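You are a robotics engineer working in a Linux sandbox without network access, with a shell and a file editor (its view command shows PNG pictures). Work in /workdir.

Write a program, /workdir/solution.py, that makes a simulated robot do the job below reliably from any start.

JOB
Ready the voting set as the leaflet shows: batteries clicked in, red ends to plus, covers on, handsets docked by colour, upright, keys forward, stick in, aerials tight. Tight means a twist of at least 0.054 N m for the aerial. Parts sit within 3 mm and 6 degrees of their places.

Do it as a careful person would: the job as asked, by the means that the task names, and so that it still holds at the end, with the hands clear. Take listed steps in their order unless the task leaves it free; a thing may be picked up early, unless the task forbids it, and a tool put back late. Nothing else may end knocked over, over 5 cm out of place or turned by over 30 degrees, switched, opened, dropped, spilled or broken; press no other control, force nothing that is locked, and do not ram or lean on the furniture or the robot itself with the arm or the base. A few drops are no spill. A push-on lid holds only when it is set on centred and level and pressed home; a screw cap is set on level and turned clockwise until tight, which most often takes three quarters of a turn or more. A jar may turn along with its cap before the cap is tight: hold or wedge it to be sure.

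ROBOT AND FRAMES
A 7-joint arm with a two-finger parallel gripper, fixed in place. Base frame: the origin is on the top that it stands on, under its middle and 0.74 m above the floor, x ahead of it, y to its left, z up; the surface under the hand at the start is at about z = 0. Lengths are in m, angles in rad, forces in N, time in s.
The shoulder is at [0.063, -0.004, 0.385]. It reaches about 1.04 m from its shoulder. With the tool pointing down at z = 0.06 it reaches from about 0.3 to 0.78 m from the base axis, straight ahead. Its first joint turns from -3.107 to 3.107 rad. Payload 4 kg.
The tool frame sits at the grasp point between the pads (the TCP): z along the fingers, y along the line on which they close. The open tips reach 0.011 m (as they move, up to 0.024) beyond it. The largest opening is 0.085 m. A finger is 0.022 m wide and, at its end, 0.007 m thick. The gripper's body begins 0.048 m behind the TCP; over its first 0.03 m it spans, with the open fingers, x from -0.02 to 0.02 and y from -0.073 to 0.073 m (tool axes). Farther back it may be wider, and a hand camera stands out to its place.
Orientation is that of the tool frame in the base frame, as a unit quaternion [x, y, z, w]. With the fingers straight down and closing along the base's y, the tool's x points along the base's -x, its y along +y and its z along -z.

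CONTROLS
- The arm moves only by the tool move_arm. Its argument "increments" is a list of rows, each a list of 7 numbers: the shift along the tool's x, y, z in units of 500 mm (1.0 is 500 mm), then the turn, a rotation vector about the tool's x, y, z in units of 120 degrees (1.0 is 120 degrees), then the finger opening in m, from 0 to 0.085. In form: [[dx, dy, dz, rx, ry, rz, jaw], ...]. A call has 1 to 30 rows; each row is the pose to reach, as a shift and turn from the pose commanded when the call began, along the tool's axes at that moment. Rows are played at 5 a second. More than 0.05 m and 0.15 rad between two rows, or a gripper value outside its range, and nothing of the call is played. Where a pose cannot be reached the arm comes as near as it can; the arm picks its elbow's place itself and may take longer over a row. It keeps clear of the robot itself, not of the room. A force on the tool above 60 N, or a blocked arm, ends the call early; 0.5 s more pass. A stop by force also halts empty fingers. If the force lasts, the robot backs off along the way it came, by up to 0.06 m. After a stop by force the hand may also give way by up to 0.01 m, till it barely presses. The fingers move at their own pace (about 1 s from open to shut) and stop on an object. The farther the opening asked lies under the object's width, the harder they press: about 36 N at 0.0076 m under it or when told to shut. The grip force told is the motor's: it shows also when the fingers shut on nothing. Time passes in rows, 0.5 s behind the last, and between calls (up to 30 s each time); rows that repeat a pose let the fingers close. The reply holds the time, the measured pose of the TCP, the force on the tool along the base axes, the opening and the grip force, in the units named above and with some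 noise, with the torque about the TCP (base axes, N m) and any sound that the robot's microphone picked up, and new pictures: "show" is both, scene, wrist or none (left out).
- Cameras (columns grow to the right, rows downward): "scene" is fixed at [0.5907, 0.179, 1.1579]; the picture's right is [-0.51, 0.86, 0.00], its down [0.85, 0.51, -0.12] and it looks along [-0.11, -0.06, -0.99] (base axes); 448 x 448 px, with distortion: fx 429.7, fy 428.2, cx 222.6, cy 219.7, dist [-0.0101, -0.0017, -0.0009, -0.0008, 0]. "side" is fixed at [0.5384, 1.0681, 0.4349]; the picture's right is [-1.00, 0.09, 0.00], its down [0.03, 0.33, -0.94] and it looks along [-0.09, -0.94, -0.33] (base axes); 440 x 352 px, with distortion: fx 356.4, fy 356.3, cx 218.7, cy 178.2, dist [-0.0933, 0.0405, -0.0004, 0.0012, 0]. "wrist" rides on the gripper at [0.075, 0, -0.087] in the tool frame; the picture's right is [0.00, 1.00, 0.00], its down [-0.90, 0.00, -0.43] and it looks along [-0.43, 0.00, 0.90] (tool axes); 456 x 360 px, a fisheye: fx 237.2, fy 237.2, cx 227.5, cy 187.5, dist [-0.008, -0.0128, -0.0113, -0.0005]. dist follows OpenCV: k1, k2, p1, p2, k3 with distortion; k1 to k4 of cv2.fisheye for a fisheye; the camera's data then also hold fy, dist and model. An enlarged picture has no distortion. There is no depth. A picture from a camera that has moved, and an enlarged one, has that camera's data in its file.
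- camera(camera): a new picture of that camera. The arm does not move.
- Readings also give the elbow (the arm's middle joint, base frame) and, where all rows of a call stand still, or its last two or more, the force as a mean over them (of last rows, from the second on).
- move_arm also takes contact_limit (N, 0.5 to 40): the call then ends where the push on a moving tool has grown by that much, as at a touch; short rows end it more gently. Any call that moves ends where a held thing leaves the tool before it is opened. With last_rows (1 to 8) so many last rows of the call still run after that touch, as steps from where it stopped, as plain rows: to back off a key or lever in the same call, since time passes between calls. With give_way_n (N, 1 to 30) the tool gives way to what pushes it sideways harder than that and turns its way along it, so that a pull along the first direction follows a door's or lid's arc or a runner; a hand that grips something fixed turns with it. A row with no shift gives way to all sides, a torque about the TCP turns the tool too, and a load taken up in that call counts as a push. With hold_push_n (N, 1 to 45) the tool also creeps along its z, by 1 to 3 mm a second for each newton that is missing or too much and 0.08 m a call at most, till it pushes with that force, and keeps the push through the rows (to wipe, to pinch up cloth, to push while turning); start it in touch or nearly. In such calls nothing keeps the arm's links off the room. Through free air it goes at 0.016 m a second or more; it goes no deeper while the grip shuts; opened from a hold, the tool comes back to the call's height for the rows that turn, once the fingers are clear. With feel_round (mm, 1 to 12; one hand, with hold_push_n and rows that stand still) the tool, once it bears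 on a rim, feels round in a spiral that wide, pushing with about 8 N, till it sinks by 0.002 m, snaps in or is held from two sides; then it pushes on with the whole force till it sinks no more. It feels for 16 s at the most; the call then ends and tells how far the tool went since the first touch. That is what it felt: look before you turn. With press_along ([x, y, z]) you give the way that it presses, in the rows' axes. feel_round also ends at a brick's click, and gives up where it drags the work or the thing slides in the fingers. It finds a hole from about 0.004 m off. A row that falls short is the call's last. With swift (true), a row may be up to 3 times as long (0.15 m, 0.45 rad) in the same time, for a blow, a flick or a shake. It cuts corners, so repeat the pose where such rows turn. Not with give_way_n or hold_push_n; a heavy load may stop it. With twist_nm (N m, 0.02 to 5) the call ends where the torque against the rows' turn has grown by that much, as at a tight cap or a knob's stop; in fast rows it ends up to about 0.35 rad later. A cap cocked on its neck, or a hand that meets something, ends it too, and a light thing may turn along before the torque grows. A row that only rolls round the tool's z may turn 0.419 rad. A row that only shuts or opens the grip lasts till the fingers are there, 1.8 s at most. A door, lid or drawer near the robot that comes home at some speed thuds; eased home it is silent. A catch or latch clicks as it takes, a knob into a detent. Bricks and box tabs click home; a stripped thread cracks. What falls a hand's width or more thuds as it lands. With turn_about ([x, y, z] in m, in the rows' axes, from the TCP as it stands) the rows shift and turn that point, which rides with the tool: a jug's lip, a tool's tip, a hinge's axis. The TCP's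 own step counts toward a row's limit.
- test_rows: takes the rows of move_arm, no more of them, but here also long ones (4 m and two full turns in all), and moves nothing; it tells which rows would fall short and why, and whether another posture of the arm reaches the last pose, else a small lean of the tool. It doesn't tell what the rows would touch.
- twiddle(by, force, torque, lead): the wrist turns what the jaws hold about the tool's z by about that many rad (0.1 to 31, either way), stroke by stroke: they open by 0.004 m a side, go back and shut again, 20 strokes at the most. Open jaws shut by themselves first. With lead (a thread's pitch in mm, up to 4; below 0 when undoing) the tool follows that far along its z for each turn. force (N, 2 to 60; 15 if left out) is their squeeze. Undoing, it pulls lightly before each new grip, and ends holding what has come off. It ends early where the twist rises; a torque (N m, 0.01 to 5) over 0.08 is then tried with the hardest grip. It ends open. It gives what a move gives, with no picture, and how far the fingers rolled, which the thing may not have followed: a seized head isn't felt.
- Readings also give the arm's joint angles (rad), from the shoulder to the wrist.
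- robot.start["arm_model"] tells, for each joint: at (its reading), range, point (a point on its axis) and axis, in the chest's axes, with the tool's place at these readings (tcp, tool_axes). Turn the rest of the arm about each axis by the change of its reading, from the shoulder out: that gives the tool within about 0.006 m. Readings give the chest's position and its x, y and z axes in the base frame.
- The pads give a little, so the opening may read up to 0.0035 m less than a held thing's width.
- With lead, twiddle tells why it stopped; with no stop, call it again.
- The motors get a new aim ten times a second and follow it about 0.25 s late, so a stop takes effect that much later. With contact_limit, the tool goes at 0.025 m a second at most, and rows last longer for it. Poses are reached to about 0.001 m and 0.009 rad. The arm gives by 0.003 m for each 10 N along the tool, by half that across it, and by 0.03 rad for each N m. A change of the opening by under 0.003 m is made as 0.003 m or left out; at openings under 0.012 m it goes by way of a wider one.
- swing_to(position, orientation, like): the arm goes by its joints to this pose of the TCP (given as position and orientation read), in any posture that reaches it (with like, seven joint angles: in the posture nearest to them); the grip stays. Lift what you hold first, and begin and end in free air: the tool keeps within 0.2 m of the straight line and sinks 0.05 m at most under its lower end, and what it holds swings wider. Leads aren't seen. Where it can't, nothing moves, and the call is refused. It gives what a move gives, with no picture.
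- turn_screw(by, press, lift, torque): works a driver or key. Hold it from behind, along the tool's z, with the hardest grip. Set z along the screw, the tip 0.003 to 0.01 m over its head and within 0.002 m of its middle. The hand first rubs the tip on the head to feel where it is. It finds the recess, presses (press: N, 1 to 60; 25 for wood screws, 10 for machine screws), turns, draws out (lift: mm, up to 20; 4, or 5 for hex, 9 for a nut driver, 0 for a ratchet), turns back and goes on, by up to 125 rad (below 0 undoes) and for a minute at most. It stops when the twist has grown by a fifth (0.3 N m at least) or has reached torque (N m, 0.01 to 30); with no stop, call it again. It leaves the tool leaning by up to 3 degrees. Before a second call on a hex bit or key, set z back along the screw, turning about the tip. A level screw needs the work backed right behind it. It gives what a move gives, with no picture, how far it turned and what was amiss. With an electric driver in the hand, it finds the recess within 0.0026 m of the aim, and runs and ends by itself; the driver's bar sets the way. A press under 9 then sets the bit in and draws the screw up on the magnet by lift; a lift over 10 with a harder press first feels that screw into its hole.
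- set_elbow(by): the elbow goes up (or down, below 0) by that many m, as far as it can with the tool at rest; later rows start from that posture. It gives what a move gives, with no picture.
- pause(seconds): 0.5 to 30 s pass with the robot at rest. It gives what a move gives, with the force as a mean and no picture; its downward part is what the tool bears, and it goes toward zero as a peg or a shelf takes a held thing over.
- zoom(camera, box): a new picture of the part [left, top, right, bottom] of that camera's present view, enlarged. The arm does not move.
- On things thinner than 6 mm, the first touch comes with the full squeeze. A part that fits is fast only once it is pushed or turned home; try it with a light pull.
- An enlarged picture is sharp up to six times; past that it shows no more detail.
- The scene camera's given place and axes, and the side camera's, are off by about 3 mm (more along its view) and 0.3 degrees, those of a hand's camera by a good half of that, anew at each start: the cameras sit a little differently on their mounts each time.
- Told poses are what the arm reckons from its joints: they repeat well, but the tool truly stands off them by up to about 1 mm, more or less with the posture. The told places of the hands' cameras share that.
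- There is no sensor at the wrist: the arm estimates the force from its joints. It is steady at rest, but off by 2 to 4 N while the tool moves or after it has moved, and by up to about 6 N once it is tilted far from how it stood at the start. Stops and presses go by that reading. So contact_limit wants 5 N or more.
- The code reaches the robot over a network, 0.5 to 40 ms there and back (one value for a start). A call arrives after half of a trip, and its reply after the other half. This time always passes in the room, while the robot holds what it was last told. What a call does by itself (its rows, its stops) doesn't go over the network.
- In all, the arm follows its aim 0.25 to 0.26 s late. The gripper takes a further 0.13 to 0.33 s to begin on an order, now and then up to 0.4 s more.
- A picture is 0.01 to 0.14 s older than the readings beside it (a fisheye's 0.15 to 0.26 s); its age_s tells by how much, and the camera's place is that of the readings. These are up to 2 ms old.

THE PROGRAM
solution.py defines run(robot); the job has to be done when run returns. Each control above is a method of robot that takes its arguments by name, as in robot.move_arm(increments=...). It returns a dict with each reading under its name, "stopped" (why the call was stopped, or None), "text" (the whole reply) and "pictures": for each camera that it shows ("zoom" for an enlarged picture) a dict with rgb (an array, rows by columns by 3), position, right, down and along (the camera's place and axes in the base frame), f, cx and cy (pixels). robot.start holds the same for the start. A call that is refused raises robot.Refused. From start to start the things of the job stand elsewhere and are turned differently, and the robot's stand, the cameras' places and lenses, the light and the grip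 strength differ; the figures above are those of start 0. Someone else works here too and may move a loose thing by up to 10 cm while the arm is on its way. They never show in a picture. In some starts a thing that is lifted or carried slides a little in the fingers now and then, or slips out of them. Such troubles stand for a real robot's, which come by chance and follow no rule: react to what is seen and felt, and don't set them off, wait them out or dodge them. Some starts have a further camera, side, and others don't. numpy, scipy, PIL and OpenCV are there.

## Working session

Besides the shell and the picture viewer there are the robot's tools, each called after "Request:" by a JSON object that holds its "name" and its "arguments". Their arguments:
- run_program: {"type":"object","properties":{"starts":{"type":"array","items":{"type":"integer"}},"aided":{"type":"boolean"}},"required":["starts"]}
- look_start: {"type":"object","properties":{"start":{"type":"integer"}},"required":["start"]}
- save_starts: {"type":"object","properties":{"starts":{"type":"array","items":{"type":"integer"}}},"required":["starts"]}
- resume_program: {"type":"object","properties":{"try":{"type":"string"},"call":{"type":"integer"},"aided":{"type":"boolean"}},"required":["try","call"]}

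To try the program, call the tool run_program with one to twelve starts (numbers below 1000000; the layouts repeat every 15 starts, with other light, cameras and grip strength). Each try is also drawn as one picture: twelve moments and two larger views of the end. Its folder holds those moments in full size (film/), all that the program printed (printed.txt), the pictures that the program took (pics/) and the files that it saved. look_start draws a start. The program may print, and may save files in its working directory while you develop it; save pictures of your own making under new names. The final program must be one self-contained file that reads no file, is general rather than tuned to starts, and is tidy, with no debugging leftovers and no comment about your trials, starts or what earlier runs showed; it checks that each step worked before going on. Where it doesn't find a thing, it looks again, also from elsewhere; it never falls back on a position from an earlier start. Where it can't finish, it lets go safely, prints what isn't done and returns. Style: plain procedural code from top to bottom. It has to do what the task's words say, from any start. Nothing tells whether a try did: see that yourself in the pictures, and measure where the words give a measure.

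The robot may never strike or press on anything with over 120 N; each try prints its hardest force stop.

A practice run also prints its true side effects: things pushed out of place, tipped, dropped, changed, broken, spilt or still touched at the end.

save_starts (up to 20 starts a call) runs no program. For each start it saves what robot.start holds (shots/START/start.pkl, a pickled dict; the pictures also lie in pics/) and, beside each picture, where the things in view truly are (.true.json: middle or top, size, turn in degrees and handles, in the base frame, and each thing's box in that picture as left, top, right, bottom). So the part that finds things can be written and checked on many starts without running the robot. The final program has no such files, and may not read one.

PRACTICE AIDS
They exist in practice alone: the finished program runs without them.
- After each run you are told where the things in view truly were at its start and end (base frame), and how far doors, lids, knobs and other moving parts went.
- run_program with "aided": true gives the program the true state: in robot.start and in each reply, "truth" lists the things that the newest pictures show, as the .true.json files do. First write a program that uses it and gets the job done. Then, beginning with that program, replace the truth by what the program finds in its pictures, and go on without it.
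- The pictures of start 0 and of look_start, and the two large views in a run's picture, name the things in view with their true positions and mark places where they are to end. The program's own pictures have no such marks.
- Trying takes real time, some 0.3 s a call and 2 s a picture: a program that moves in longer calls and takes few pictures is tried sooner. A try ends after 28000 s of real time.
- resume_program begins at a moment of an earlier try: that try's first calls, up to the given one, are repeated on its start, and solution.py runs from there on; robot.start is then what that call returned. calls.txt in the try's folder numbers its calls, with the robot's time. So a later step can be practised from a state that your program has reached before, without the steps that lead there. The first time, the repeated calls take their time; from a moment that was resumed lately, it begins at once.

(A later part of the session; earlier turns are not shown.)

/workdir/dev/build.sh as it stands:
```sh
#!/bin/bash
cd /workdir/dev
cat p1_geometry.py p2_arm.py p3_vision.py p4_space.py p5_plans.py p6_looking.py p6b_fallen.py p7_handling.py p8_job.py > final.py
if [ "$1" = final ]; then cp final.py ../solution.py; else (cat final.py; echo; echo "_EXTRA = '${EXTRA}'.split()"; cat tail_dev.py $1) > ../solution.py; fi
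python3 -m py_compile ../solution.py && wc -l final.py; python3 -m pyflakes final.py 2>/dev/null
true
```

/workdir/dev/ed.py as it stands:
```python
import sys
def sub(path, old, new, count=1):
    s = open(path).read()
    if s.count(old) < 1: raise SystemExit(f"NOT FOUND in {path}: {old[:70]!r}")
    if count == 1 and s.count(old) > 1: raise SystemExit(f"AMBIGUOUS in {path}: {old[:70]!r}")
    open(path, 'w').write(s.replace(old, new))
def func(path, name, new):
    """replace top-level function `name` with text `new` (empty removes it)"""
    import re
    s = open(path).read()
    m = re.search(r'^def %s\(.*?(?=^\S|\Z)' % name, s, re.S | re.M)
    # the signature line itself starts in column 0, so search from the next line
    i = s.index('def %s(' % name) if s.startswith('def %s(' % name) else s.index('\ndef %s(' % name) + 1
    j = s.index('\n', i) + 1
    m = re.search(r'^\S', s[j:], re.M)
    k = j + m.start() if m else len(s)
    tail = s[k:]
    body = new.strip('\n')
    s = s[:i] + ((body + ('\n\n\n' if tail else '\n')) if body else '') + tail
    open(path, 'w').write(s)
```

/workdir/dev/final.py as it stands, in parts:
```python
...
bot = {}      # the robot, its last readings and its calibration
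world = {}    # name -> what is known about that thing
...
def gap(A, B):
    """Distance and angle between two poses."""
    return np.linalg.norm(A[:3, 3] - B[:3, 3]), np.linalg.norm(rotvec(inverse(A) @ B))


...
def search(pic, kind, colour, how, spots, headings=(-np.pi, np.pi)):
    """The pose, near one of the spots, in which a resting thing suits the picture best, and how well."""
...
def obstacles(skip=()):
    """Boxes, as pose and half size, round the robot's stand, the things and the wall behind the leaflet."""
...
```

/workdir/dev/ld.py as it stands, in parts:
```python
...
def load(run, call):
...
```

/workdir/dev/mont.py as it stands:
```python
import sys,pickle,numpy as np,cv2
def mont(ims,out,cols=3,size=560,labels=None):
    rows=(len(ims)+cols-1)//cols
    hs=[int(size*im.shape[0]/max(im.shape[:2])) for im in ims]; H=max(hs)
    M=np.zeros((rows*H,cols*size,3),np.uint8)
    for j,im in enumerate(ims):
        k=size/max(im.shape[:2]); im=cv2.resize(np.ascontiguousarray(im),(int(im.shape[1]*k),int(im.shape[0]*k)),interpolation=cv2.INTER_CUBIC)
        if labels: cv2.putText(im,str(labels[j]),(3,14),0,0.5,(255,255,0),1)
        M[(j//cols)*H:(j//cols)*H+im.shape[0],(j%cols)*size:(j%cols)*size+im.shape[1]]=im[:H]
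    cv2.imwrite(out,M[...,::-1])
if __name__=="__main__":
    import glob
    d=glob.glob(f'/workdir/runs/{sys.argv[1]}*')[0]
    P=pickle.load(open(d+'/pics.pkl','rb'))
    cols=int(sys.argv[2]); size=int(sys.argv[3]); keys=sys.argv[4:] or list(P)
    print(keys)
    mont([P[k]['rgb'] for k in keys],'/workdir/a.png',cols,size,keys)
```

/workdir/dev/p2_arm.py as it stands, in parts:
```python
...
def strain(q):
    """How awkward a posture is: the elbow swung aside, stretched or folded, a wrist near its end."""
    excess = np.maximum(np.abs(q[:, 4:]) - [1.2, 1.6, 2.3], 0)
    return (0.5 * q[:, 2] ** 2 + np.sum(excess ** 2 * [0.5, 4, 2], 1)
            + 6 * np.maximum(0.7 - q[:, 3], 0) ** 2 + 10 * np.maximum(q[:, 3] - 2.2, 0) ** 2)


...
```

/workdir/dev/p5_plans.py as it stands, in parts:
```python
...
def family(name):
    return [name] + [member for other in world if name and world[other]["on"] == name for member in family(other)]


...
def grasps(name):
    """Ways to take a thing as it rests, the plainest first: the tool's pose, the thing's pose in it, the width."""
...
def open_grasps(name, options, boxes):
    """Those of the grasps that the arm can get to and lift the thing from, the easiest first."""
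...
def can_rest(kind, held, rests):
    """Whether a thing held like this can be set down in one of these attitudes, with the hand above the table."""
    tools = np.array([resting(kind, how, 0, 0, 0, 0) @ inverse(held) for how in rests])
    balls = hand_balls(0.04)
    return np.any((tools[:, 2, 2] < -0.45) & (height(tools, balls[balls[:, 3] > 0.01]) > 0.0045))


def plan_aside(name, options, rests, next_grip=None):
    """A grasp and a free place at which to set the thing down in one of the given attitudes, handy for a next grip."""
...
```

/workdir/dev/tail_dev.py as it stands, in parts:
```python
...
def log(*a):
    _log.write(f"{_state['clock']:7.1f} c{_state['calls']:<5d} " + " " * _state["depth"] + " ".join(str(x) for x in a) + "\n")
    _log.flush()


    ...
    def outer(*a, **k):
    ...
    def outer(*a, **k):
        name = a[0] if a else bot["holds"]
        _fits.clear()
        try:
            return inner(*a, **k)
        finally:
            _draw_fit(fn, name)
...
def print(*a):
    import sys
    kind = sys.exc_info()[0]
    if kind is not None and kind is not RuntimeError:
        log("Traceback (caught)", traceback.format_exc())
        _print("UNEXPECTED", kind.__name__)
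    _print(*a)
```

View /workdir/dev/a.png

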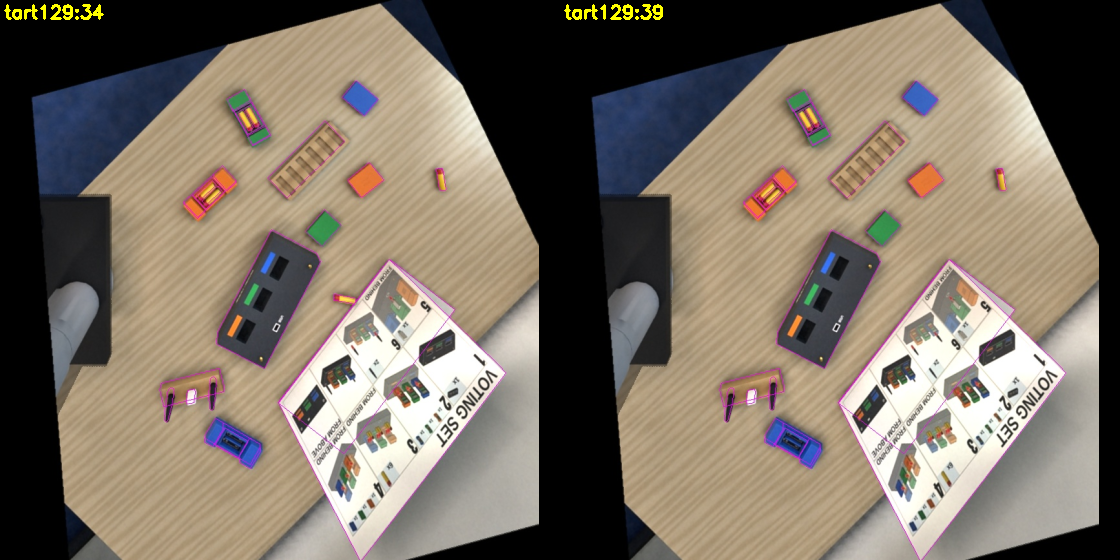

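```bash
cd /workdir/dev; sed -n 76,101p p5_plans.py; sed -n 126,275p p5_plans.py; cat p2_arm.py | sed -n 30,56p
```

```text
    bottom, top = T[2, 3] - half[up], T[2, 3] + half[up]
    sides = [(np.arctan2(T[1, k], T[0, k]), 2 * half[k], half[3 - up - k]) for k in range(3) if k != up]
    if kind == "aerial" and stands(name):
        sides = [(sides[0][0] + a * DEG, 0.014, 0) for a in range(0, 180, 15)]
    found = []
    for (across, width, length), side in itertools.product(sides, (90 * DEG, -90 * DEG)):
        if width > 0.07:
            continue
        spare = length - 0.016
        offsets = (0, spare, -spare) if spare > 0.005 else (0,)
        if model_of(name) == "open handset" and up == 1:
            offsets = offsets[1:]
        pitches = np.array((0, 15, -15, 30, -30, 45, -45, 57, -57)) * DEG
        for offset, pitch, depth in itertools.product(offsets, pitches, GRIP_DEPTHS[kind]):
            anchor = apply(flat(*T[:2, 3], top - depth + 0.008, across + side), (offset, 0, 0))
            gripped = 0.011 if kind == "aerial" and apply(inverse(T), anchor)[2] > 0.015 else width
            tool = hand_down(anchor, across + side, pitch) @ shift(z=0.008 - tip_reach(gripped))
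            pads = np.vstack([pad(gripped + spread, k)[0] for spread in (0, 0.016) for k in (1, -1)])
            tool[2, 3] += max(0, bottom + (0.0043 if top - bottom > 0.012 else 0.003)
                              - apply(tool, pad(gripped, 1)[0])[:, 2].min())
            tool = tilt @ tool
            tool[2, 3] += max(0, 0.002 - apply(tool, pads)[:, 2].min())
            cost = np.arccos(min(1, -tool[2, 2])) + 0.3 * bool(offset) + 0.6 * (depth < GRIP_DEPTHS[kind][0])
            cost += 0.6 * (kind in ("battery", "stick") and width > 0.02) + 0.2 * (width > 0.06)
            cost += 1.5 * (kind == "stick") * np.arccos(np.clip(-tool[:3, 2] @ T[:3, 2], 0, 1))
            if tool[2, 2] < -0.45:
def way_out(name, grasp, boxes):
    """Shifts that lift a gripped thing clear: straight up, or first out from under the robot's stand."""
    back = -unit(grasp["tool"][:3, 2] * [1, 1, 0]) * (grasp["pitch"] != 0)
    hand, load = hand_balls(grasp["width"]), thing_balls(world[name]["kind"], grasp["held"])
    around = STAND if world[name]["odd"] else obstacles(family(name) + [world[name]["on"]])
    for way in [[0.06 * Z]] + [[z * Z, z * Z + 0.06 * back, 0.06 * Z + 0.08 * back] for z in (0.03, 0.012)]:
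        stops = [moved(grasp["tool"], v) for v in way]
        tools = [between(a, b, t) for a, b in zip([grasp["tool"]] + stops, stops) for t in (0.34, 0.67, 1)]
        if room(tools, hand, boxes).min() > 0.001 and room(tools[1:], load, around).min() > 0.002:
            if solve(stops[-1:], grasp["q"][None])[1][0]:
                return way
    return None


def open_grasps(name, options, boxes):
    """Those of the grasps that the arm can get to and lift the thing from, the easiest first."""
    thing, found = world[name], []
    core = [(thing["pose"], HALF[thing["kind"]] - 0.004)]
    if thing["odd"]:
        boxes = [(moved(T, -0.003 * Z), half) for T, half in boxes]
    for width in {option["width"] for option in options}:
        batch = [option for option in options if option["width"] == width]
        paths = [[option["tool"] @ shift(z=-0.055), option["tool"]] for option in batch]
        openings = (width + 0.016, width + 0.008)
        firsts, costs = zip(*[passable(paths, hand_balls(opening), boxes + core) for opening in openings])
        costs = np.array(costs) + [[0], [0.4]]
        for i, (option, k) in enumerate(zip(batch, costs.argmin(0))):
            if costs[k, i] < np.inf:
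                cost = option["cost"] + costs[k, i] + 0.1 * np.abs(firsts[k][i] - bot["joints"]).max()
                cost += sum(np.all(np.less(gap(option["tool"], miss), (0.008, 0.2))) for miss in bot["misses"])
                found.append(dict(option, opening=openings[k], hover=paths[i][0], q=firsts[k][i], cost=cost))
    found = [dict(grasp, way=way_out(name, grasp, boxes)) for grasp in sorted(found, key=lambda g: g["cost"])[:40]]
    return [grasp for grasp in found if grasp["way"]]


def best_pair(options, goals, boxes):
    """The cheapest of the grasps together with one of the goals (pose, cost) that it can bring the thing to."""
    best = None
    for width in {option["width"] for option in options}:
        pairs = [(option, goal, extra) for option in options if option["width"] == width for goal, extra in goals]
        tools = [goal @ inverse(option["held"]) for option, goal, _ in pairs]
        pairs = [(*pair, tool) for pair, tool in zip(pairs, tools) if tool[2, 2] < -0.45]
        if not pairs:
            continue
        paths = [[moved(tool, RISE * Z), tool] for *_, tool in pairs]
        first, cost = passable(paths, hand_balls(width + 0.008), boxes)
        for (option, goal, extra, tool), q, c in zip(pairs, first, cost):
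            c += option["cost"] + extra + 0.08 * np.abs(q - option["q"]).max()
            if c < (best["total"] if best else np.inf):
                best = dict(option, goal=goal, goal_q=q, total=c)
    return best


def free_spots(name):
    """Places on the table with room round them for a thing, the handiest first."""
    radius = HALF[world[name]["kind"]].max()
    spots = bot["table"]
    reach = np.linalg.norm(spots[:, :2] - bot["points"][1, :2], axis=1)
    spots, reach = spots[(reach > 0.32) & (reach < 0.66)], reach[(reach > 0.32) & (reach < 0.66)]
    free = distance(spots[:, None] + np.outer((0.005, 0.07), Z), radius, obstacles(family(name)) + bot["bumps"])
    loose = [thing["pose"][:3, 3] for other, thing in world.items() if other == name
             or thing["kind"] in RESTS and thing["pose"] is not None and thing["on"] is None]
    cost = 40 * np.maximum(0.06 - free, 0) + 8 * np.maximum(np.abs(reach - 0.48) - 0.08, 0)
    cost += 6 * np.maximum(0.08 - inland(spots), 0) + np.linalg.norm(spots - world[name]["pose"][:3, 3], axis=1)
    cost += 2 * np.linalg.norm(spots[:, None] - loose, axis=2).mean(1)
    chosen = []
    for place in spots[np.argsort(cost)[:200]][free[np.argsort(cost)[:200]] > 0.015]:
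        if all(np.linalg.norm(place - other) > 0.06 for other in chosen):
            chosen.append(place)
    return chosen[:8]


def can_rest(kind, held, rests):
    """Whether a thing held like this can be set down in one of these attitudes, with the hand above the table."""
    tools = np.array([resting(kind, how, 0, 0, 0, 0) @ inverse(held) for how in rests])
    balls = hand_balls(0.04)
    return np.any((tools[:, 2, 2] < -0.45) & (height(tools, balls[balls[:, 3] > 0.01]) > 0.0045))


def plan_aside(name, options, rests, next_grip=None):
    """A grasp and a free place at which to set the thing down in one of the given attitudes, handy for a next grip."""
    kind, boxes = world[name]["kind"], obstacles(family(name))
    for place in free_spots(name) if options else ():
        goals = [resting(kind, how, *place, yaw * DEG) for how in rests for yaw in range(0, 360, 30)]
        costs = np.zeros(len(goals))
        if next_grip is not None:
            paths = [[goal @ inverse(next_grip) @ shift(z=z) for z in (-0.055, 0)] for goal in goals]
            costs = 2 * passable(paths, hand_balls(0.066), boxes)[1]
        plan = best_pair(options[:10], list(zip(goals, costs)), boxes)
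        if plan:
            return plan
    return None


def drag_cost(name, v):
    """How little a thing would gain from being drawn by v: in ease of gripping, or in nearness to a free place."""
    thing = world[name]
    end, axis = thing["pose"][:3, 3] + v, thing["pose"][:3, np.argmax(HALF[thing["kind"]])]
    grips = sorted(grasps(name), key=lambda grasp: abs(grasp["pitch"]) + grasp["cost"])[:12]
    paths = [[moved(grasp["tool"], v) @ shift(z=z) for z in (-0.055, 0)] for grasp in grips]
    gripping = passable(paths, hand_balls(grips[0]["width"] + 0.024), obstacles(family(name)))[1].min()
    cost = min(gripping + 12 * np.linalg.norm(v), 5)
    cost += 10 * min((np.linalg.norm(end - place) for place in free_spots(name)), default=0)
    cost += 2 * sum(np.linalg.norm(end - place) < 0.03 for place in thing["drawn from"])
    return cost + 30 * abs(np.cross(v, axis)[2]) * (thing["kind"] in ("battery", "aerial"))


def plan_drag(name, boxes):
    """A way to draw a thing along with closed fingers: the tool's poses, the first posture and the shift."""
    T, kind = world[name]["pose"], world[name]["kind"]
    axis = T[:3, np.argmax(HALF[kind])]
    ways = np.array([length * turn(Z, np.arctan2(axis[1], axis[0]) + a * DEG)[:3, 0]
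                     for a in range(0, 360, 30) for length in (0.025, 0.05, 0.09)])
    stops = [[moved(T, v * k) for k in (0, 0.25, 0.5, 0.75, 1)] for v in ways]
    free = room(stops, thing_balls(kind), obstacles(family(name))).reshape(len(ways), -1)
    ways = ways[(free.min(1) > min(free[0, 0], 0.002) - 0.003) & (inland(T[:3, 3] + ways) > -0.03)]
    dice = np.random.default_rng(0)
    leans = dice.normal(0, (np.pi, 0.4, 0.2), (800, 3))
    points = T[:3, 3] + np.outer(dice.uniform(-0.5, 0.5, 800), axis * HALF[kind].max())
    points += dice.normal(0, 0.003, points.shape)
    tools = np.array([hand_down((*point[:2], extent(name)[1]), *lean) @ shift(z=-tip_reach(0))
                      for point, lean in zip(points, leans)])
    effort = passable([[tool @ shift(z=-RISE), moved(tool, 0.004 * Z)] for tool in tools], hand_balls(0), boxes)[1]
    extra = 2 * np.linalg.norm(leans[:, 1:], axis=1) + 60 * np.linalg.norm(points - T[:3, 3], axis=1)
    chosen = np.argsort(effort + extra)[:min(80, np.sum(effort < np.inf))]
    for v in sorted(ways, key=lambda v: drag_cost(name, v)) if len(chosen) else ():
        paths = [[tool @ shift(z=-RISE), moved(tool, 0.004 * Z), moved(tool, v), moved(tool, v) @ shift(z=-RISE)]
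                 for tool in tools[chosen]]
        q, cost = passable(paths, hand_balls(0), boxes)
        k = np.argmin(cost + extra[chosen])
        if cost[k] < np.inf:
            return paths[k], q[k], v
    return None


def attitude(T):
    """How a thing in this pose rests, apart from its place and heading."""
    if T is None:
        return LEVEL
    k = np.argmax(np.abs(T[2, :3]))
    up, ahead = np.eye(3)[k] * np.sign(T[2, k]), np.eye(3)[(k + 1) % 3]
    return pose(np.array([ahead, np.cross(up, ahead), up]))

def solve(goals, q, rounds=25):
    """Joint angles near q that reach each of the tool poses, and which of them do."""
    goals, q = np.asarray(goals), np.clip(q, *bot["limits"])
    for _ in range(rounds + 1):
        T, points, axes = forward(q)
        twist = Rotation.from_matrix(goals[:, :3, :3] @ T[:, :3, :3].transpose(0, 2, 1)).as_rotvec()
        miss = np.hstack([goals[:, :3, 3] - T[:, :3, 3], 0.3 * twist])
        if np.abs(miss).max() < 0.0002:
            break
        J = np.concatenate([np.cross(axes, T[:, None, :3, 3] - points), 0.3 * axes], 2)
        free = np.ones(q.shape + (1,))
        for _ in range(2):
            K = J * free
            step = (K @ np.linalg.solve(K.transpose(0, 2, 1) @ K + 1e-4 * np.eye(6), miss[..., None]))[..., 0]
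            free[(q <= bot["limits"][0]) & (step < 0) | (q >= bot["limits"][1]) & (step > 0)] = 0
        q = np.clip(q + step / np.maximum(1, np.abs(step).max(1, keepdims=True) / 0.4), *bot["limits"])
    return q, np.abs(miss).max(1) < 0.0008


def strain(q):
    """How awkward a posture is: the elbow swung aside, stretched or folded, a wrist near its end."""
    excess = np.maximum(np.abs(q[:, 4:]) - [1.2, 1.6, 2.3], 0)
    return (0.5 * q[:, 2] ** 2 + np.sum(excess ** 2 * [0.5, 4, 2], 1)
            + 6 * np.maximum(0.7 - q[:, 3], 0) ** 2 + 10 * np.maximum(q[:, 3] - 2.2, 0) ** 2)
```

```bash
cd /workdir/dev; cat > t_roll.py <<'EOF'
import glob,re,numpy as np,collections
rows=collections.defaultdict(list)
for p in sorted(glob.glob('/workdir/runs/0[3-4]*/log.txt')):
    d=p.rsplit('/',1)[0]
    L=open(p).read().split('\n')
    try: A={l.split()[1]:l for l in open(d+'/all.txt') if len(l.split())>3}
    except Exception: continue
    for i,l in enumerate(L):
        m=re.search(r'(c\d+) +trouble the (.*) slipped out',l)
        if not m: continue
        name=m.group(2); a=A.get(m.group(1))
        if not a: continue
        tool=np.array(a.replace('[',' ').split()[2:5],float)
        natural=any('left the tool' in k for k in L[i-3:i])
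        end=None
        for k in L[i+1:i+60]:
            mm=re.search(r'fallen f\d+ '+name+r' \[(\S+) (\S+) (\S+)',k)
            if mm: end=np.array(mm.groups(),float); break
        t0=float(l.split()[0]); 
        tk=[k for k in L[max(0,i-60):i] if '-> {pitch' in k]
        dt=t0-float(tk[-1].split()[0]) if tk else -1
        kind=[w for w in name.split() if w in('battery','cover','handset','stick','aerial')][0]
        rows[kind].append((d.split('/')[-1],natural,tool.round(),None if end is None else round(np.linalg.norm((end-tool)[:2])),None if end is None else end[2],round(dt,1)))
for r in rows['battery']: print(*r)
for k,v in rows.items():
    print(k,len(v),'dist',sorted(x[3] if x[3] is not None else 999 for x in v if x[1]))
    print('   dt',sorted(x[5] for x in v if x[1]))
EOF
python3 t_roll.py
```

```text
033_start10 True [396. 369.  89.] 4 7.1 46.5
035_start12 True [418. 267.  98.] 35 6.9 7.9
035_start12 True [609. 242.  89.] 3 9.7 58.6
035_start12 True [669. 130.  91.] 32 8.6 2.8
039_start13 False [301. 363.  90.] 1 7.6 3.6
039_start13 False [724. 170.  88.] 2 10.4 3.1
039_start13 False [530. 210.  92.] 101 7.0 5.9
039_start13 True [699.  92.  89.] 1 6.9 50.9
039_start6 False [348. 212.  90.] 1 7.2 3.7
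039_start6 False [483. 260.  96.] 116 7.2 5.0
039_start6 False [586. 335.  93.] 1 16.9 6.9
039_start8 False [480. 312.  90.] 1 6.9 4.0
039_start8 False [471. 287.  92.] 1 6.9 5.1
039_start8 False [420. 374.  91.] 1 7.4 4.8
039_start9 True [400. 139.  88.] 3 6.9 2.4
039_start9 False [379. 265.  94.] 43 7.0 6.5
039_start9 False [643.  52.  95.] 1 6.9 5.6
042_start32 True [426. 293.  95.] 14 8.1 5.1
042_start33 True [373. 324.  96.] 38 7.1 4.1
042_start36 True [336. 213.  88.] 2 7.1 -1
042_start36 True [612. 323.  92.] 16 17.2 4.1
042_start36 True [466. 371.  90.] 3 7.1 29.9
042_start43 True [690. 249.  90.] 19 7.5 3.6
043_start45 True [391. 285.  87.] 2 7.1 -1
043_start45 False [365. 243.  93.] 2 6.9 7.3
043_start45 True [316. 178.  50.] 1 15.9 14.7
043_start45 False [415. 371.  88.] 3 7.6 4.0
043_start45 True [449. 383.  96.] 17 7.3 4.9
043_start46 False [340. 133.  93.] 46 7.1 4.9
043_start46 False [448. 358.  90.] 5 7.3 3.9
043_start46 True [430. 333.  98.] 33 7.3 4.9
043_start46 True [698. -47.  80.] 19 8.9 44.7
043_start46 True [358. 109.  89.] 309 7.2 3.7
043_start47 False [474. 310.  94.] 1 7.1 4.6
043_start47 False [345. 360.  88.] 0 6.9 3.4
043_start47 True [467. 377.  89.] 25 6.9 4.2
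043_start47 True [715. 372.  88.] 45 7.2 4.1
043_start47 True [746. 378.  90.] 12 7.0 2.4
043_start47 True [331. 250.  89.] 1 8.8 2.3
043_start48 False [374. 224.  94.] 14 7.1 4.3
043_start48 False [428. 284.  89.] 3 6.9 3.2
043_start49 False [503. -90.  94.] 24 7.1 4.5
043_start49 False [380.  67.  90.] 1 7.1 4.3
043_start52 False [436. 417.  93.] 2 7.0 4.4
043_start52 False [486. 281.  89.] 0 6.9 3.9
043_start55 False [422.  91.  89.] 3 7.4 3.3
043_start55 False [566. 345.  88.] 1 6.9 4.9
043_start57 False [448. 237.  94.] 1 6.9 6.5
043_start57 False [420. 156.  89.] 1 8.5 3.3
044_start11 False [430. 332.  97.] 122 7.0 8.3
044_start14 False [696.   2.  90.] 5 10.4 4.3
044_start19 False [422.  71.  93.] 4 8.8 5.4
044_start35 False [ 433. -192.   95.] 86 7.1 6.0
044_start46 True [314. 141.  88.] 2 11.0 -1
044_start46 True [454. 382.  86.] 6 7.0 49.8
044_start46 True [449. 358.  89.] 5 7.6 3.0
044_start49 False [ 488. -158.   97.] 18 14.6 5.2
044_start50 True [ 437. -109.   94.] 16 7.2 4.0
044_start57 False [506. 370.  90.] 2 7.3 4.0
046_start104 True [445. 399.  93.] 31 6.9 2.8
046_start109 True [ 366. -252.   92.] 37 8.0 2.9
046_start109 True [ 366. -231.   92.] 32 7.8 2.8
046_start109 True [ 196. -193.   90.] 1 6.9 53.5
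048_start116 True [753. 175.  86.] 1 9.9 58.7
048_start120 True [650. 192.  88.] 1 6.9 34.2
048_start120 True [629. 109.  89.] 26 6.9 3.8
048_start122 True [314. 248.  73.] 5 10.0 12.0
048_start122 True [309. 250.  89.] 1 11.4 56.8
049_start123 True [662. 123.  89.] 23 7.5 3.2
049_start129 True [412. 300.  92.] 9 6.9 3.7
049_start129 True [634. -43.  90.] 14 7.0 3.9
049_start129 True [ 382. -376.  100.] None None 21.5
049_start133 True [703. 273.  91.] 34 7.0 3.4
aerial 34 dist [4, 8, 33, 44, 92, 105, 305, 682]
   dt [3.3, 3.6, 3.9, 5.4, 5.9, 5.9, 6.0, 38.3]
battery 73 dist [1, 1, 1, 1, 1, 1, 1, 2, 2, 2, 3, 3, 3, 4, 5, 5, 6, 9, 12, 14, 14, 16, 16, 17, 19, 19, 23, 25, 26, 31, 32, 32, 33, 34, 35, 37, 38, 45, 309, 999]
   dt [-1, -1, -1, 2.3, 2.4, 2.4, 2.8, 2.8, 2.8, 2.9, 3.0, 3.2, 3.4, 3.6, 3.7, 3.7, 3.8, 3.9, 4.0, 4.1, 4.1, 4.1, 4.2, 4.9, 4.9, 5.1, 7.9, 12.0, 14.7, 21.5, 29.9, 34.2, 44.7, 46.5, 49.8, 50.9, 53.5, 56.8, 58.6, 58.7]
handset 84 dist [1, 1, 1, 2, 2, 3, 3, 5, 5, 7, 8, 8, 9, 12, 15, 17, 19, 20, 21, 23, 25, 26, 26, 28, 30, 38, 39, 41, 46, 46, 62, 67, 69]
   dt [3.4, 3.8, 3.8, 3.9, 4.1, 4.2, 4.5, 4.7, 5.0, 5.0, 5.3, 6.2, 6.6, 7.0, 9.0, 11.9, 35.7, 37.1, 38.1, 41.9, 43.9, 50.5, 52.3, 52.3, 52.6, 56.0, 57.6, 60.0, 60.9, 62.6, 67.1, 67.2, 82.1]
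stick 20 dist [2, 46, 52]
   dt [4.1, 8.3, 44.4]
cover 21 dist [3, 4, 12, 30]
   dt [5.8, 7.8, 60.4, 66.2]
```

```bash
cd /workdir/dev; cat > t_flip.py <<'EOF'
import glob,re,numpy as np
n=0;bad=[]
for p in sorted(glob.glob('/workdir/runs/04[2-9]*/log.txt')):
    L=open(p).read().split('\n')
    for i,l in enumerate(L):
        if 'low way len' in l:
            q=np.array(eval(l.split(' q ')[1]))
            f=next((k for k in L[i+1:i+3] if 'followed' in k),None)
            if not f: continue
            r=np.array(eval(f.split(' q ')[1])); miss=float(f.split('miss ')[1].split()[0]); n+=1
            if abs(r[6])>2.75 or abs(r[4]-q[4])>2 or miss>0.005 or any('left the tool' in k for k in L[i+1:i+2]) and 0:
                if not 'left the tool' in L[i+1]: bad.append((p.split('/')[-2],l.split()[1],q.tolist(),r.tolist(),miss))
print(n,len(bad))
for b in bad: print(*b)
print(sum('NO LOW WAY' in l for p in glob.glob('/workdir/runs/04[6-9]*/log.txt') for l in open(p)))
EOF
python3 t_flip.py; python3 - <<'EOF'
from ld import *
load('049_start131',701); print(F.bot['limits'], F.bot['joints'])
EOF
```

```text
1465 29
042_start32 c718 [1.4, 1.05, -0.06, 2.07, 1.7, 1.1, 0.03] [1.85, 1.13, 0.57, 2.1, -1.54, -0.53, 3.04] 0.0009
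042_start38 c187 [1.08, 0.71, 0.15, 2.06, -0.28, 0.4, -2.8] [1.05, 0.71, 0.11, 2.06, -0.21, 0.39, -2.86] 0.0004
042_start39 c719 [0.35, 1.05, 0.18, 2.05, -1.79, 1.19, -0.09] [-0.28, 1.24, -0.71, 2.02, 1.51, -0.39, -3.07] 0.0008
043_start46 c1366 [0.61, 1.11, 0.49, 1.97, 1.27, -1.43, -0.26] [0.1, 1.07, -0.22, 1.95, -1.69, 0.84, 3.02] 0.0005
043_start47 c951 [1.41, 1.04, -0.04, 2.07, 1.69, 1.07, 0.05] [1.85, 1.12, 0.58, 2.1, -1.56, -0.51, 3.07] 0.0007
043_start48 c306 [-1.34, 0.97, -0.36, 1.74, -0.2, 0.77, 2.3] [-0.58, 0.78, -0.14, 2.36, -0.74, 0.45, 2.98] 0.001
043_start52 c705 [1.56, 1.07, 0.22, 1.86, -1.65, -0.85, 0.29] [1.55, 1.07, 0.19, 1.86, 1.52, 0.88, -2.88] 0.0005
043_start55 c1113 [-0.17, 0.96, 0.54, 1.51, -0.37, 1.33, -2.8] [-0.21, 0.94, 0.45, 1.5, -0.3, 1.32, -2.85] 0.001
044_start14 c1181 [1.43, 1.26, 0.71, 1.54, -0.05, 1.37, -2.36] [1.14, 1.15, 0.2, 1.52, 0.33, 1.43, -2.76] 0.0009
044_start57 c628 [1.25, 1.05, -0.12, 2.05, 1.8, 1.14, 0.08] [1.36, 0.92, 0.32, 2.23, -0.91, -0.51, 1.16] 0.0006
044_start57 c670 [0.34, 1.05, 0.16, 2.05, -1.79, 1.18, -0.09] [-0.4, 1.38, -0.92, 2.01, 1.61, -0.15, -3.08] 0.0007
045_start57 c1153 [-0.95, 1.04, 0.29, 2.27, 0.69, -1.07, -0.14] [-0.88, 1.06, 0.39, 2.28, -2.44, 1.12, 2.93] 0.0008
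046_start102 c178 [0.96, 0.91, 0.18, 1.49, -0.22, 0.75, -2.8] [0.99, 0.92, 0.22, 1.49, -0.26, 0.76, -2.76] 0.0006
046_start103 c750 [1.28, 1.08, -0.2, 1.86, -1.47, -1.2, 0.27] [1.71, 1.11, 0.44, 1.87, 1.38, 0.68, -2.83] 0.0007
046_start107 c674 [1.4, 1.05, -0.06, 2.0, 1.65, 1.08, 0.12] [1.76, 1.07, 0.47, 2.05, -1.56, -0.58, 3.05] 0.0037
046_start109 c908 [-0.02, 1.09, -0.08, 1.74, -1.72, -1.15, 0.33] [0.19, 1.1, 0.24, 1.76, 1.25, 0.91, -2.75] 0.0008
048_start112 c683 [1.08, 1.16, -0.5, 1.86, -1.34, -1.45, 0.3] [1.56, 1.07, 0.21, 1.88, 1.54, 0.86, -2.9] 0.001
048_start113 c600 [0.52, 1.09, 0.4, 1.9, 1.32, -1.34, -0.29] [0.21, 1.06, -0.06, 1.9, -1.69, 0.97, 2.93] 0.001
048_start114 c732 [0.33, 1.04, 0.14, 2.05, -1.79, 1.15, -0.09] [-0.3, 1.26, -0.76, 2.03, 1.51, -0.33, -3.06] 0.001
048_start114 c813 [-1.4, 1.04, 0.06, 2.07, -1.68, 1.09, -0.05] [-1.78, 1.12, -0.47, 2.07, 1.54, -0.61, -3.05] 0.0015
048_start116 c773 [-1.52, 1.04, 0.03, 2.15, -1.63, 1.07, 0.05] [-1.81, 1.09, -0.35, 2.14, 1.58, -0.73, -3.06] 0.0008
048_start121 c292 [0.93, 0.95, 0.24, 1.42, -0.27, 0.8, -2.68] [0.88, 0.94, 0.15, 1.41, -0.17, 0.79, -2.77] 0.0017
048_start122 c733 [1.39, 1.05, -0.08, 2.06, 1.69, 1.12, 0.05] [1.84, 1.12, 0.56, 2.1, -1.55, -0.54, 3.06] 0.0016
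049_start123 c1067 [1.48, 1.31, 0.94, 2.12, 0.23, 0.34, -2.11] [1.04, 1.05, 0.29, 2.11, 1.22, 0.81, -3.03] 0.0005
049_start124 c814 [0.18, 1.1, 0.24, 1.74, -1.91, -0.91, 0.41] [0.28, 1.12, 0.39, 1.75, 1.13, 0.8, -2.67] 0.0004
049_start127 c629 [1.02, 1.19, -0.59, 1.85, -1.31, -1.53, 0.32] [1.56, 1.07, 0.2, 1.87, 1.52, 0.87, -2.88] 0.0004
049_start131 c701 [-1.51, 1.04, 0.05, 2.15, -1.62, 1.09, 0.03] [-1.77, 1.07, -0.29, 2.14, 1.56, -0.79, -3.06] 0.0024
049_start133 c786 [1.47, 1.06, 0.15, 1.86, -1.55, -0.89, 0.25] [1.45, 1.06, 0.12, 1.86, 1.6, 0.92, -2.88] 0.0003
049_start134 c636 [-0.13, 1.09, 0.34, 1.87, 1.42, -1.31, -0.28] [-0.69, 1.15, -0.49, 1.84, -1.36, 0.62, 2.84] 0.0006
3
[[-2.93433 -2.09911 -2.93433  0.33491 -2.93433 -1.94204 -2.80433]
 [ 2.93433  2.09911  2.93433  2.43073  2.93433  1.94204  2.80433]] [-1.285  0.873 -0.33   2.271  0.08  -0.421  0.501]
```

```bash
cd /workdir/dev; cp p5_plans.py old1/p5_before_flip.py; cat > e.py <<'EOF'
from ed import *
s = open('p2_arm.py').read()
s += '''

def wrist_kept(q, start):
    """The postures q as straight moves from the start postures end in them: a bent wrist does not flip on the way."""
    a, b = (posture[:, 5] * np.exp(1j * posture[:, 4]) for posture in (start, q))
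    bent = np.abs(a + np.outer(np.linspace(0, 1, 9), b - a)).min(0) > 0.25
    flipped = (q * [1, 1, 1, 1, 1, -1, 1] + np.pi * np.array([1, 1, 1, 1, 0, 1, 0])) % (2 * np.pi) - np.pi
    return np.where((bent & (q[:, 5] * start[:, 5] < 0))[:, None], flipped, q)
'''
open('p2_arm.py', 'w').write(s)
sub('p5_plans.py', '''        for (option, goal, extra, tool), q, c in zip(pairs, first, cost):
''', '''        kept = wrist_kept(first, np.array([option["q"] for option, *_ in pairs]))
        cost += 3 * np.maximum(strain(kept) - strain(first), 0)
        for (option, goal, extra, tool), q, c in zip(pairs, kept, cost):
''')
EOF
python3 e.py; ./build.sh; cat > t_flip2.py <<'EOF'
from ld import *
import re
cases = "042_start32 718,042_start39 719,043_start47 951,046_start103 750,046_start107 674,046_start109 908,048_start112 683,048_start113 600,048_start114 732,048_start114 813,048_start116 773,048_start122 733,049_start124 814,049_start127 629,049_start131 701,049_start133 786,049_start134 636".split(',')
for c in cases:
    run, call = c.split(); call = int(call)
    load(run, call - 8)
    for t in F.world.values(): t.setdefault("drawn from", []); t.setdefault("blanks", [])
    load(run, call); name = F.bot['holds']; load(run, call - 8)
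    rests = [F.UPRIGHT]
    fitting = [g for g in F.grasps(name) if F.can_rest('handset', g['held'], rests)]
    plan = F.plan_aside(name, F.open_grasps(name, fitting, F.obstacles(F.family(name))), rests)
    if plan is None: print(c, name, None); continue
    print(c, name[:6], 'tot %.2f' % plan['total'], np.round(plan['q'][2:], 1), '->', np.round(plan['goal_q'][2:], 1), 'carry %.2f' % F.gap(plan['goal'], F.world[name]['pose'])[0])
EOF
python3 t_flip2.py
```

```text
2528 final.pyTraceback (most recent call last):
  File "/workdir/dev/t_flip2.py", line 11, in <module>
    plan = F.plan_aside(name, F.open_grasps(name, fitting, F.obstacles(F.family(name))), rests)
  File "/workdir/dev/final.py", line 1085, in plan_aside
    for place in free_spots(name) if options else ():
                 ~~~~~~~~~~^^^^^^
  File "/workdir/dev/final.py", line 1062, in free_spots
    free = distance(spots[:, None] + np.outer((0.005, 0.07), Z), radius, obstacles(family(name)) + bot["bumps"])
                                                                                                   ~~~^^^^^^^^^
KeyError: 'bumps'
```

```bash
cd /workdir/dev; ls; cat build.sh; cat t_flip2.py; tail -40 p2_arm.py
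```

```text
a.png
b.png
build.sh
c2.py
calib.py
cmp.py
col.py
drops.py
drops_x.py
dry.py
dt.sh
e.py
e1.py
e2.py
e3.py
e4.py
ed.py
ex1.py
ex10.py
ex11.py
ex2.py
ex3.py
ex4.py
ex5.py
ex6.py
ex7.py
ex8.py
ex9.py
ex_base.py
ex_m.py
final.py
fing.py
he.pkl
layouts.pkl
ld.py
leaf.pkl
lg.sh
m.py
mc.py
mcv.py
mk_layouts.py
mk_states.py
mm.py
mont.py
o1.txt
o2.txt
old1
old_p1.py
old_p3.py
ov.pkl
p1_geometry.py
p2_arm.py
p3_vision.py
p4_space.py
p5_plans.py
p6_looking.py
p6b_fallen.py
p7_handling.py
p8_job.py
r_new.pkl
r_old.pkl
rd.sh
rect.py
slip.sh
slip_x.py
sm.sh
st.py
stages.pkl
stick_cases.pkl
t.py
t1.py
t10.py
t11.py
t12.py
t13.py
t14.py
t2.py
t20.py
t21.py
t3.py
t4.py
t5.py
t6.py
t7.py
t8.py
t9.py
t_a.py
t_all.py
t_bay.py
t_dock.py
t_ev.py
t_fall.py
t_flip.py
t_flip2.py
t_hollow.py
t_hollow2.py
t_home.py
t_leaf.py
t_leaf2.py
t_leaf3.py
t_leaf4.py
t_leaf5.py
t_lv.py
t_plug.py
t_plug2.py
t_plug3.py
t_plug4.py
t_plug5.py
t_press.py
t_rect.py
t_reg.py
t_roll.py
t_sharp.py
t_stick.py
t_stud.py
t_top.py
t_way.py
tail_dev.py
top.py
vt.py
x.py
#!/bin/bash
cd /workdir/dev
cat p1_geometry.py p2_arm.py p3_vision.py p4_space.py p5_plans.py p6_looking.py p6b_fallen.py p7_handling.py p8_job.py > final.py
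if [ "$1" = final ]; then cp final.py ../solution.py; else (cat final.py; echo; echo "_EXTRA = '${EXTRA}'.split()"; cat tail_dev.py $1) > ../solution.py; fi
python3 -m py_compile ../solution.py && wc -l final.py; python3 -m pyflakes final.py 2>/dev/null
true
from ld import *
import re
cases = "042_start32 718,042_start39 719,043_start47 951,046_start103 750,046_start107 674,046_start109 908,048_start112 683,048_start113 600,048_start114 732,048_start114 813,048_start116 773,048_start122 733,049_start124 814,049_start127 629,049_start131 701,049_start133 786,049_start134 636".split(',')
for c in cases:
    run, call = c.split(); call = int(call)
    load(run, call - 8)
    for t in F.world.values(): t.setdefault("drawn from", []); t.setdefault("blanks", [])
    load(run, call); name = F.bot['holds']; load(run, call - 8)
    rests = [F.UPRIGHT]
    fitting = [g for g in F.grasps(name) if F.can_rest('handset', g['held'], rests)]
    plan = F.plan_aside(name, F.open_grasps(name, fitting, F.obstacles(F.family(name))), rests)
    if plan is None: print(c, name, None); continue
    print(c, name[:6], 'tot %.2f' % plan['total'], np.round(plan['q'][2:], 1), '->', np.round(plan['goal_q'][2:], 1), 'carry %.2f' % F.gap(plan['goal'], F.world[name]['pose'])[0])


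def strain(q):
    """How awkward a posture is: the elbow swung aside, stretched or folded, a wrist near its end."""
    excess = np.maximum(np.abs(q[:, 4:]) - [1.2, 1.6, 2.3], 0)
    return (0.5 * q[:, 2] ** 2 + np.sum(excess ** 2 * [0.5, 4, 2], 1)
            + 6 * np.maximum(0.7 - q[:, 3], 0) ** 2 + 10 * np.maximum(q[:, 3] - 2.2, 0) ** 2)


def postures(goals):
    """The easiest elbow-up posture for each tool pose, and its strain (inf where there is none)."""
    goals = np.asarray(goals)
    wrist = goals[:, :3, 3] - 0.31 * goals[:, :3, 2] - bot["points"][1]
    best, cost = np.zeros((len(goals), 7)), np.full(len(goals), np.inf)
    span = np.linalg.norm(wrist, axis=1)
    for swivel in (0.0, 0.6, -0.6):
        i = np.flatnonzero((span > 0.24) & (span < 0.74) & (cost > 0.3))
        if len(i) == 0:
            break
        q = np.zeros((len(i), 7))
        q[:, 0] = np.arctan2(wrist[i, 1], wrist[i, 0]) + swivel
        q[:, 2] = swivel
        q[:, 3] = np.arccos(np.clip((span[i] ** 2 - 0.2759) / 0.2645, -1, 1))
        q[:, 1] = np.arccos(wrist[i, 2] / span[i]) - np.arcsin(0.3143 * np.sin(q[:, 3]) / span[i])
        q[:, 5] = 0.5
        T = forward(q)[0]
        q[:, 6] = np.arctan2(-np.sum(goals[i, :3, 0] * T[:, :3, 1], 1), np.sum(goals[i, :3, 0] * T[:, :3, 0], 1))
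        q, reached = solve(goals[i], q)
        new = np.where(reached & (np.abs(q[:, 2]) < 1.4), strain(q), np.inf)
        better = new < cost[i]
        best[i[better]], cost[i[better]] = q[better], new[better]
    return best, cost


def wrist_kept(q, start):
    """The postures q as straight moves from the start postures end in them: a bent wrist does not flip on the way."""
    a, b = (posture[:, 5] * np.exp(1j * posture[:, 4]) for posture in (start, q))
    bent = np.abs(a + np.outer(np.linspace(0, 1, 9), b - a)).min(0) > 0.25
    flipped = (q * [1, 1, 1, 1, 1, -1, 1] + np.pi * np.array([1, 1, 1, 1, 0, 1, 0])) % (2 * np.pi) - np.pi
    return np.where((bent & (q[:, 5] * start[:, 5] < 0))[:, None], flipped, q)
```

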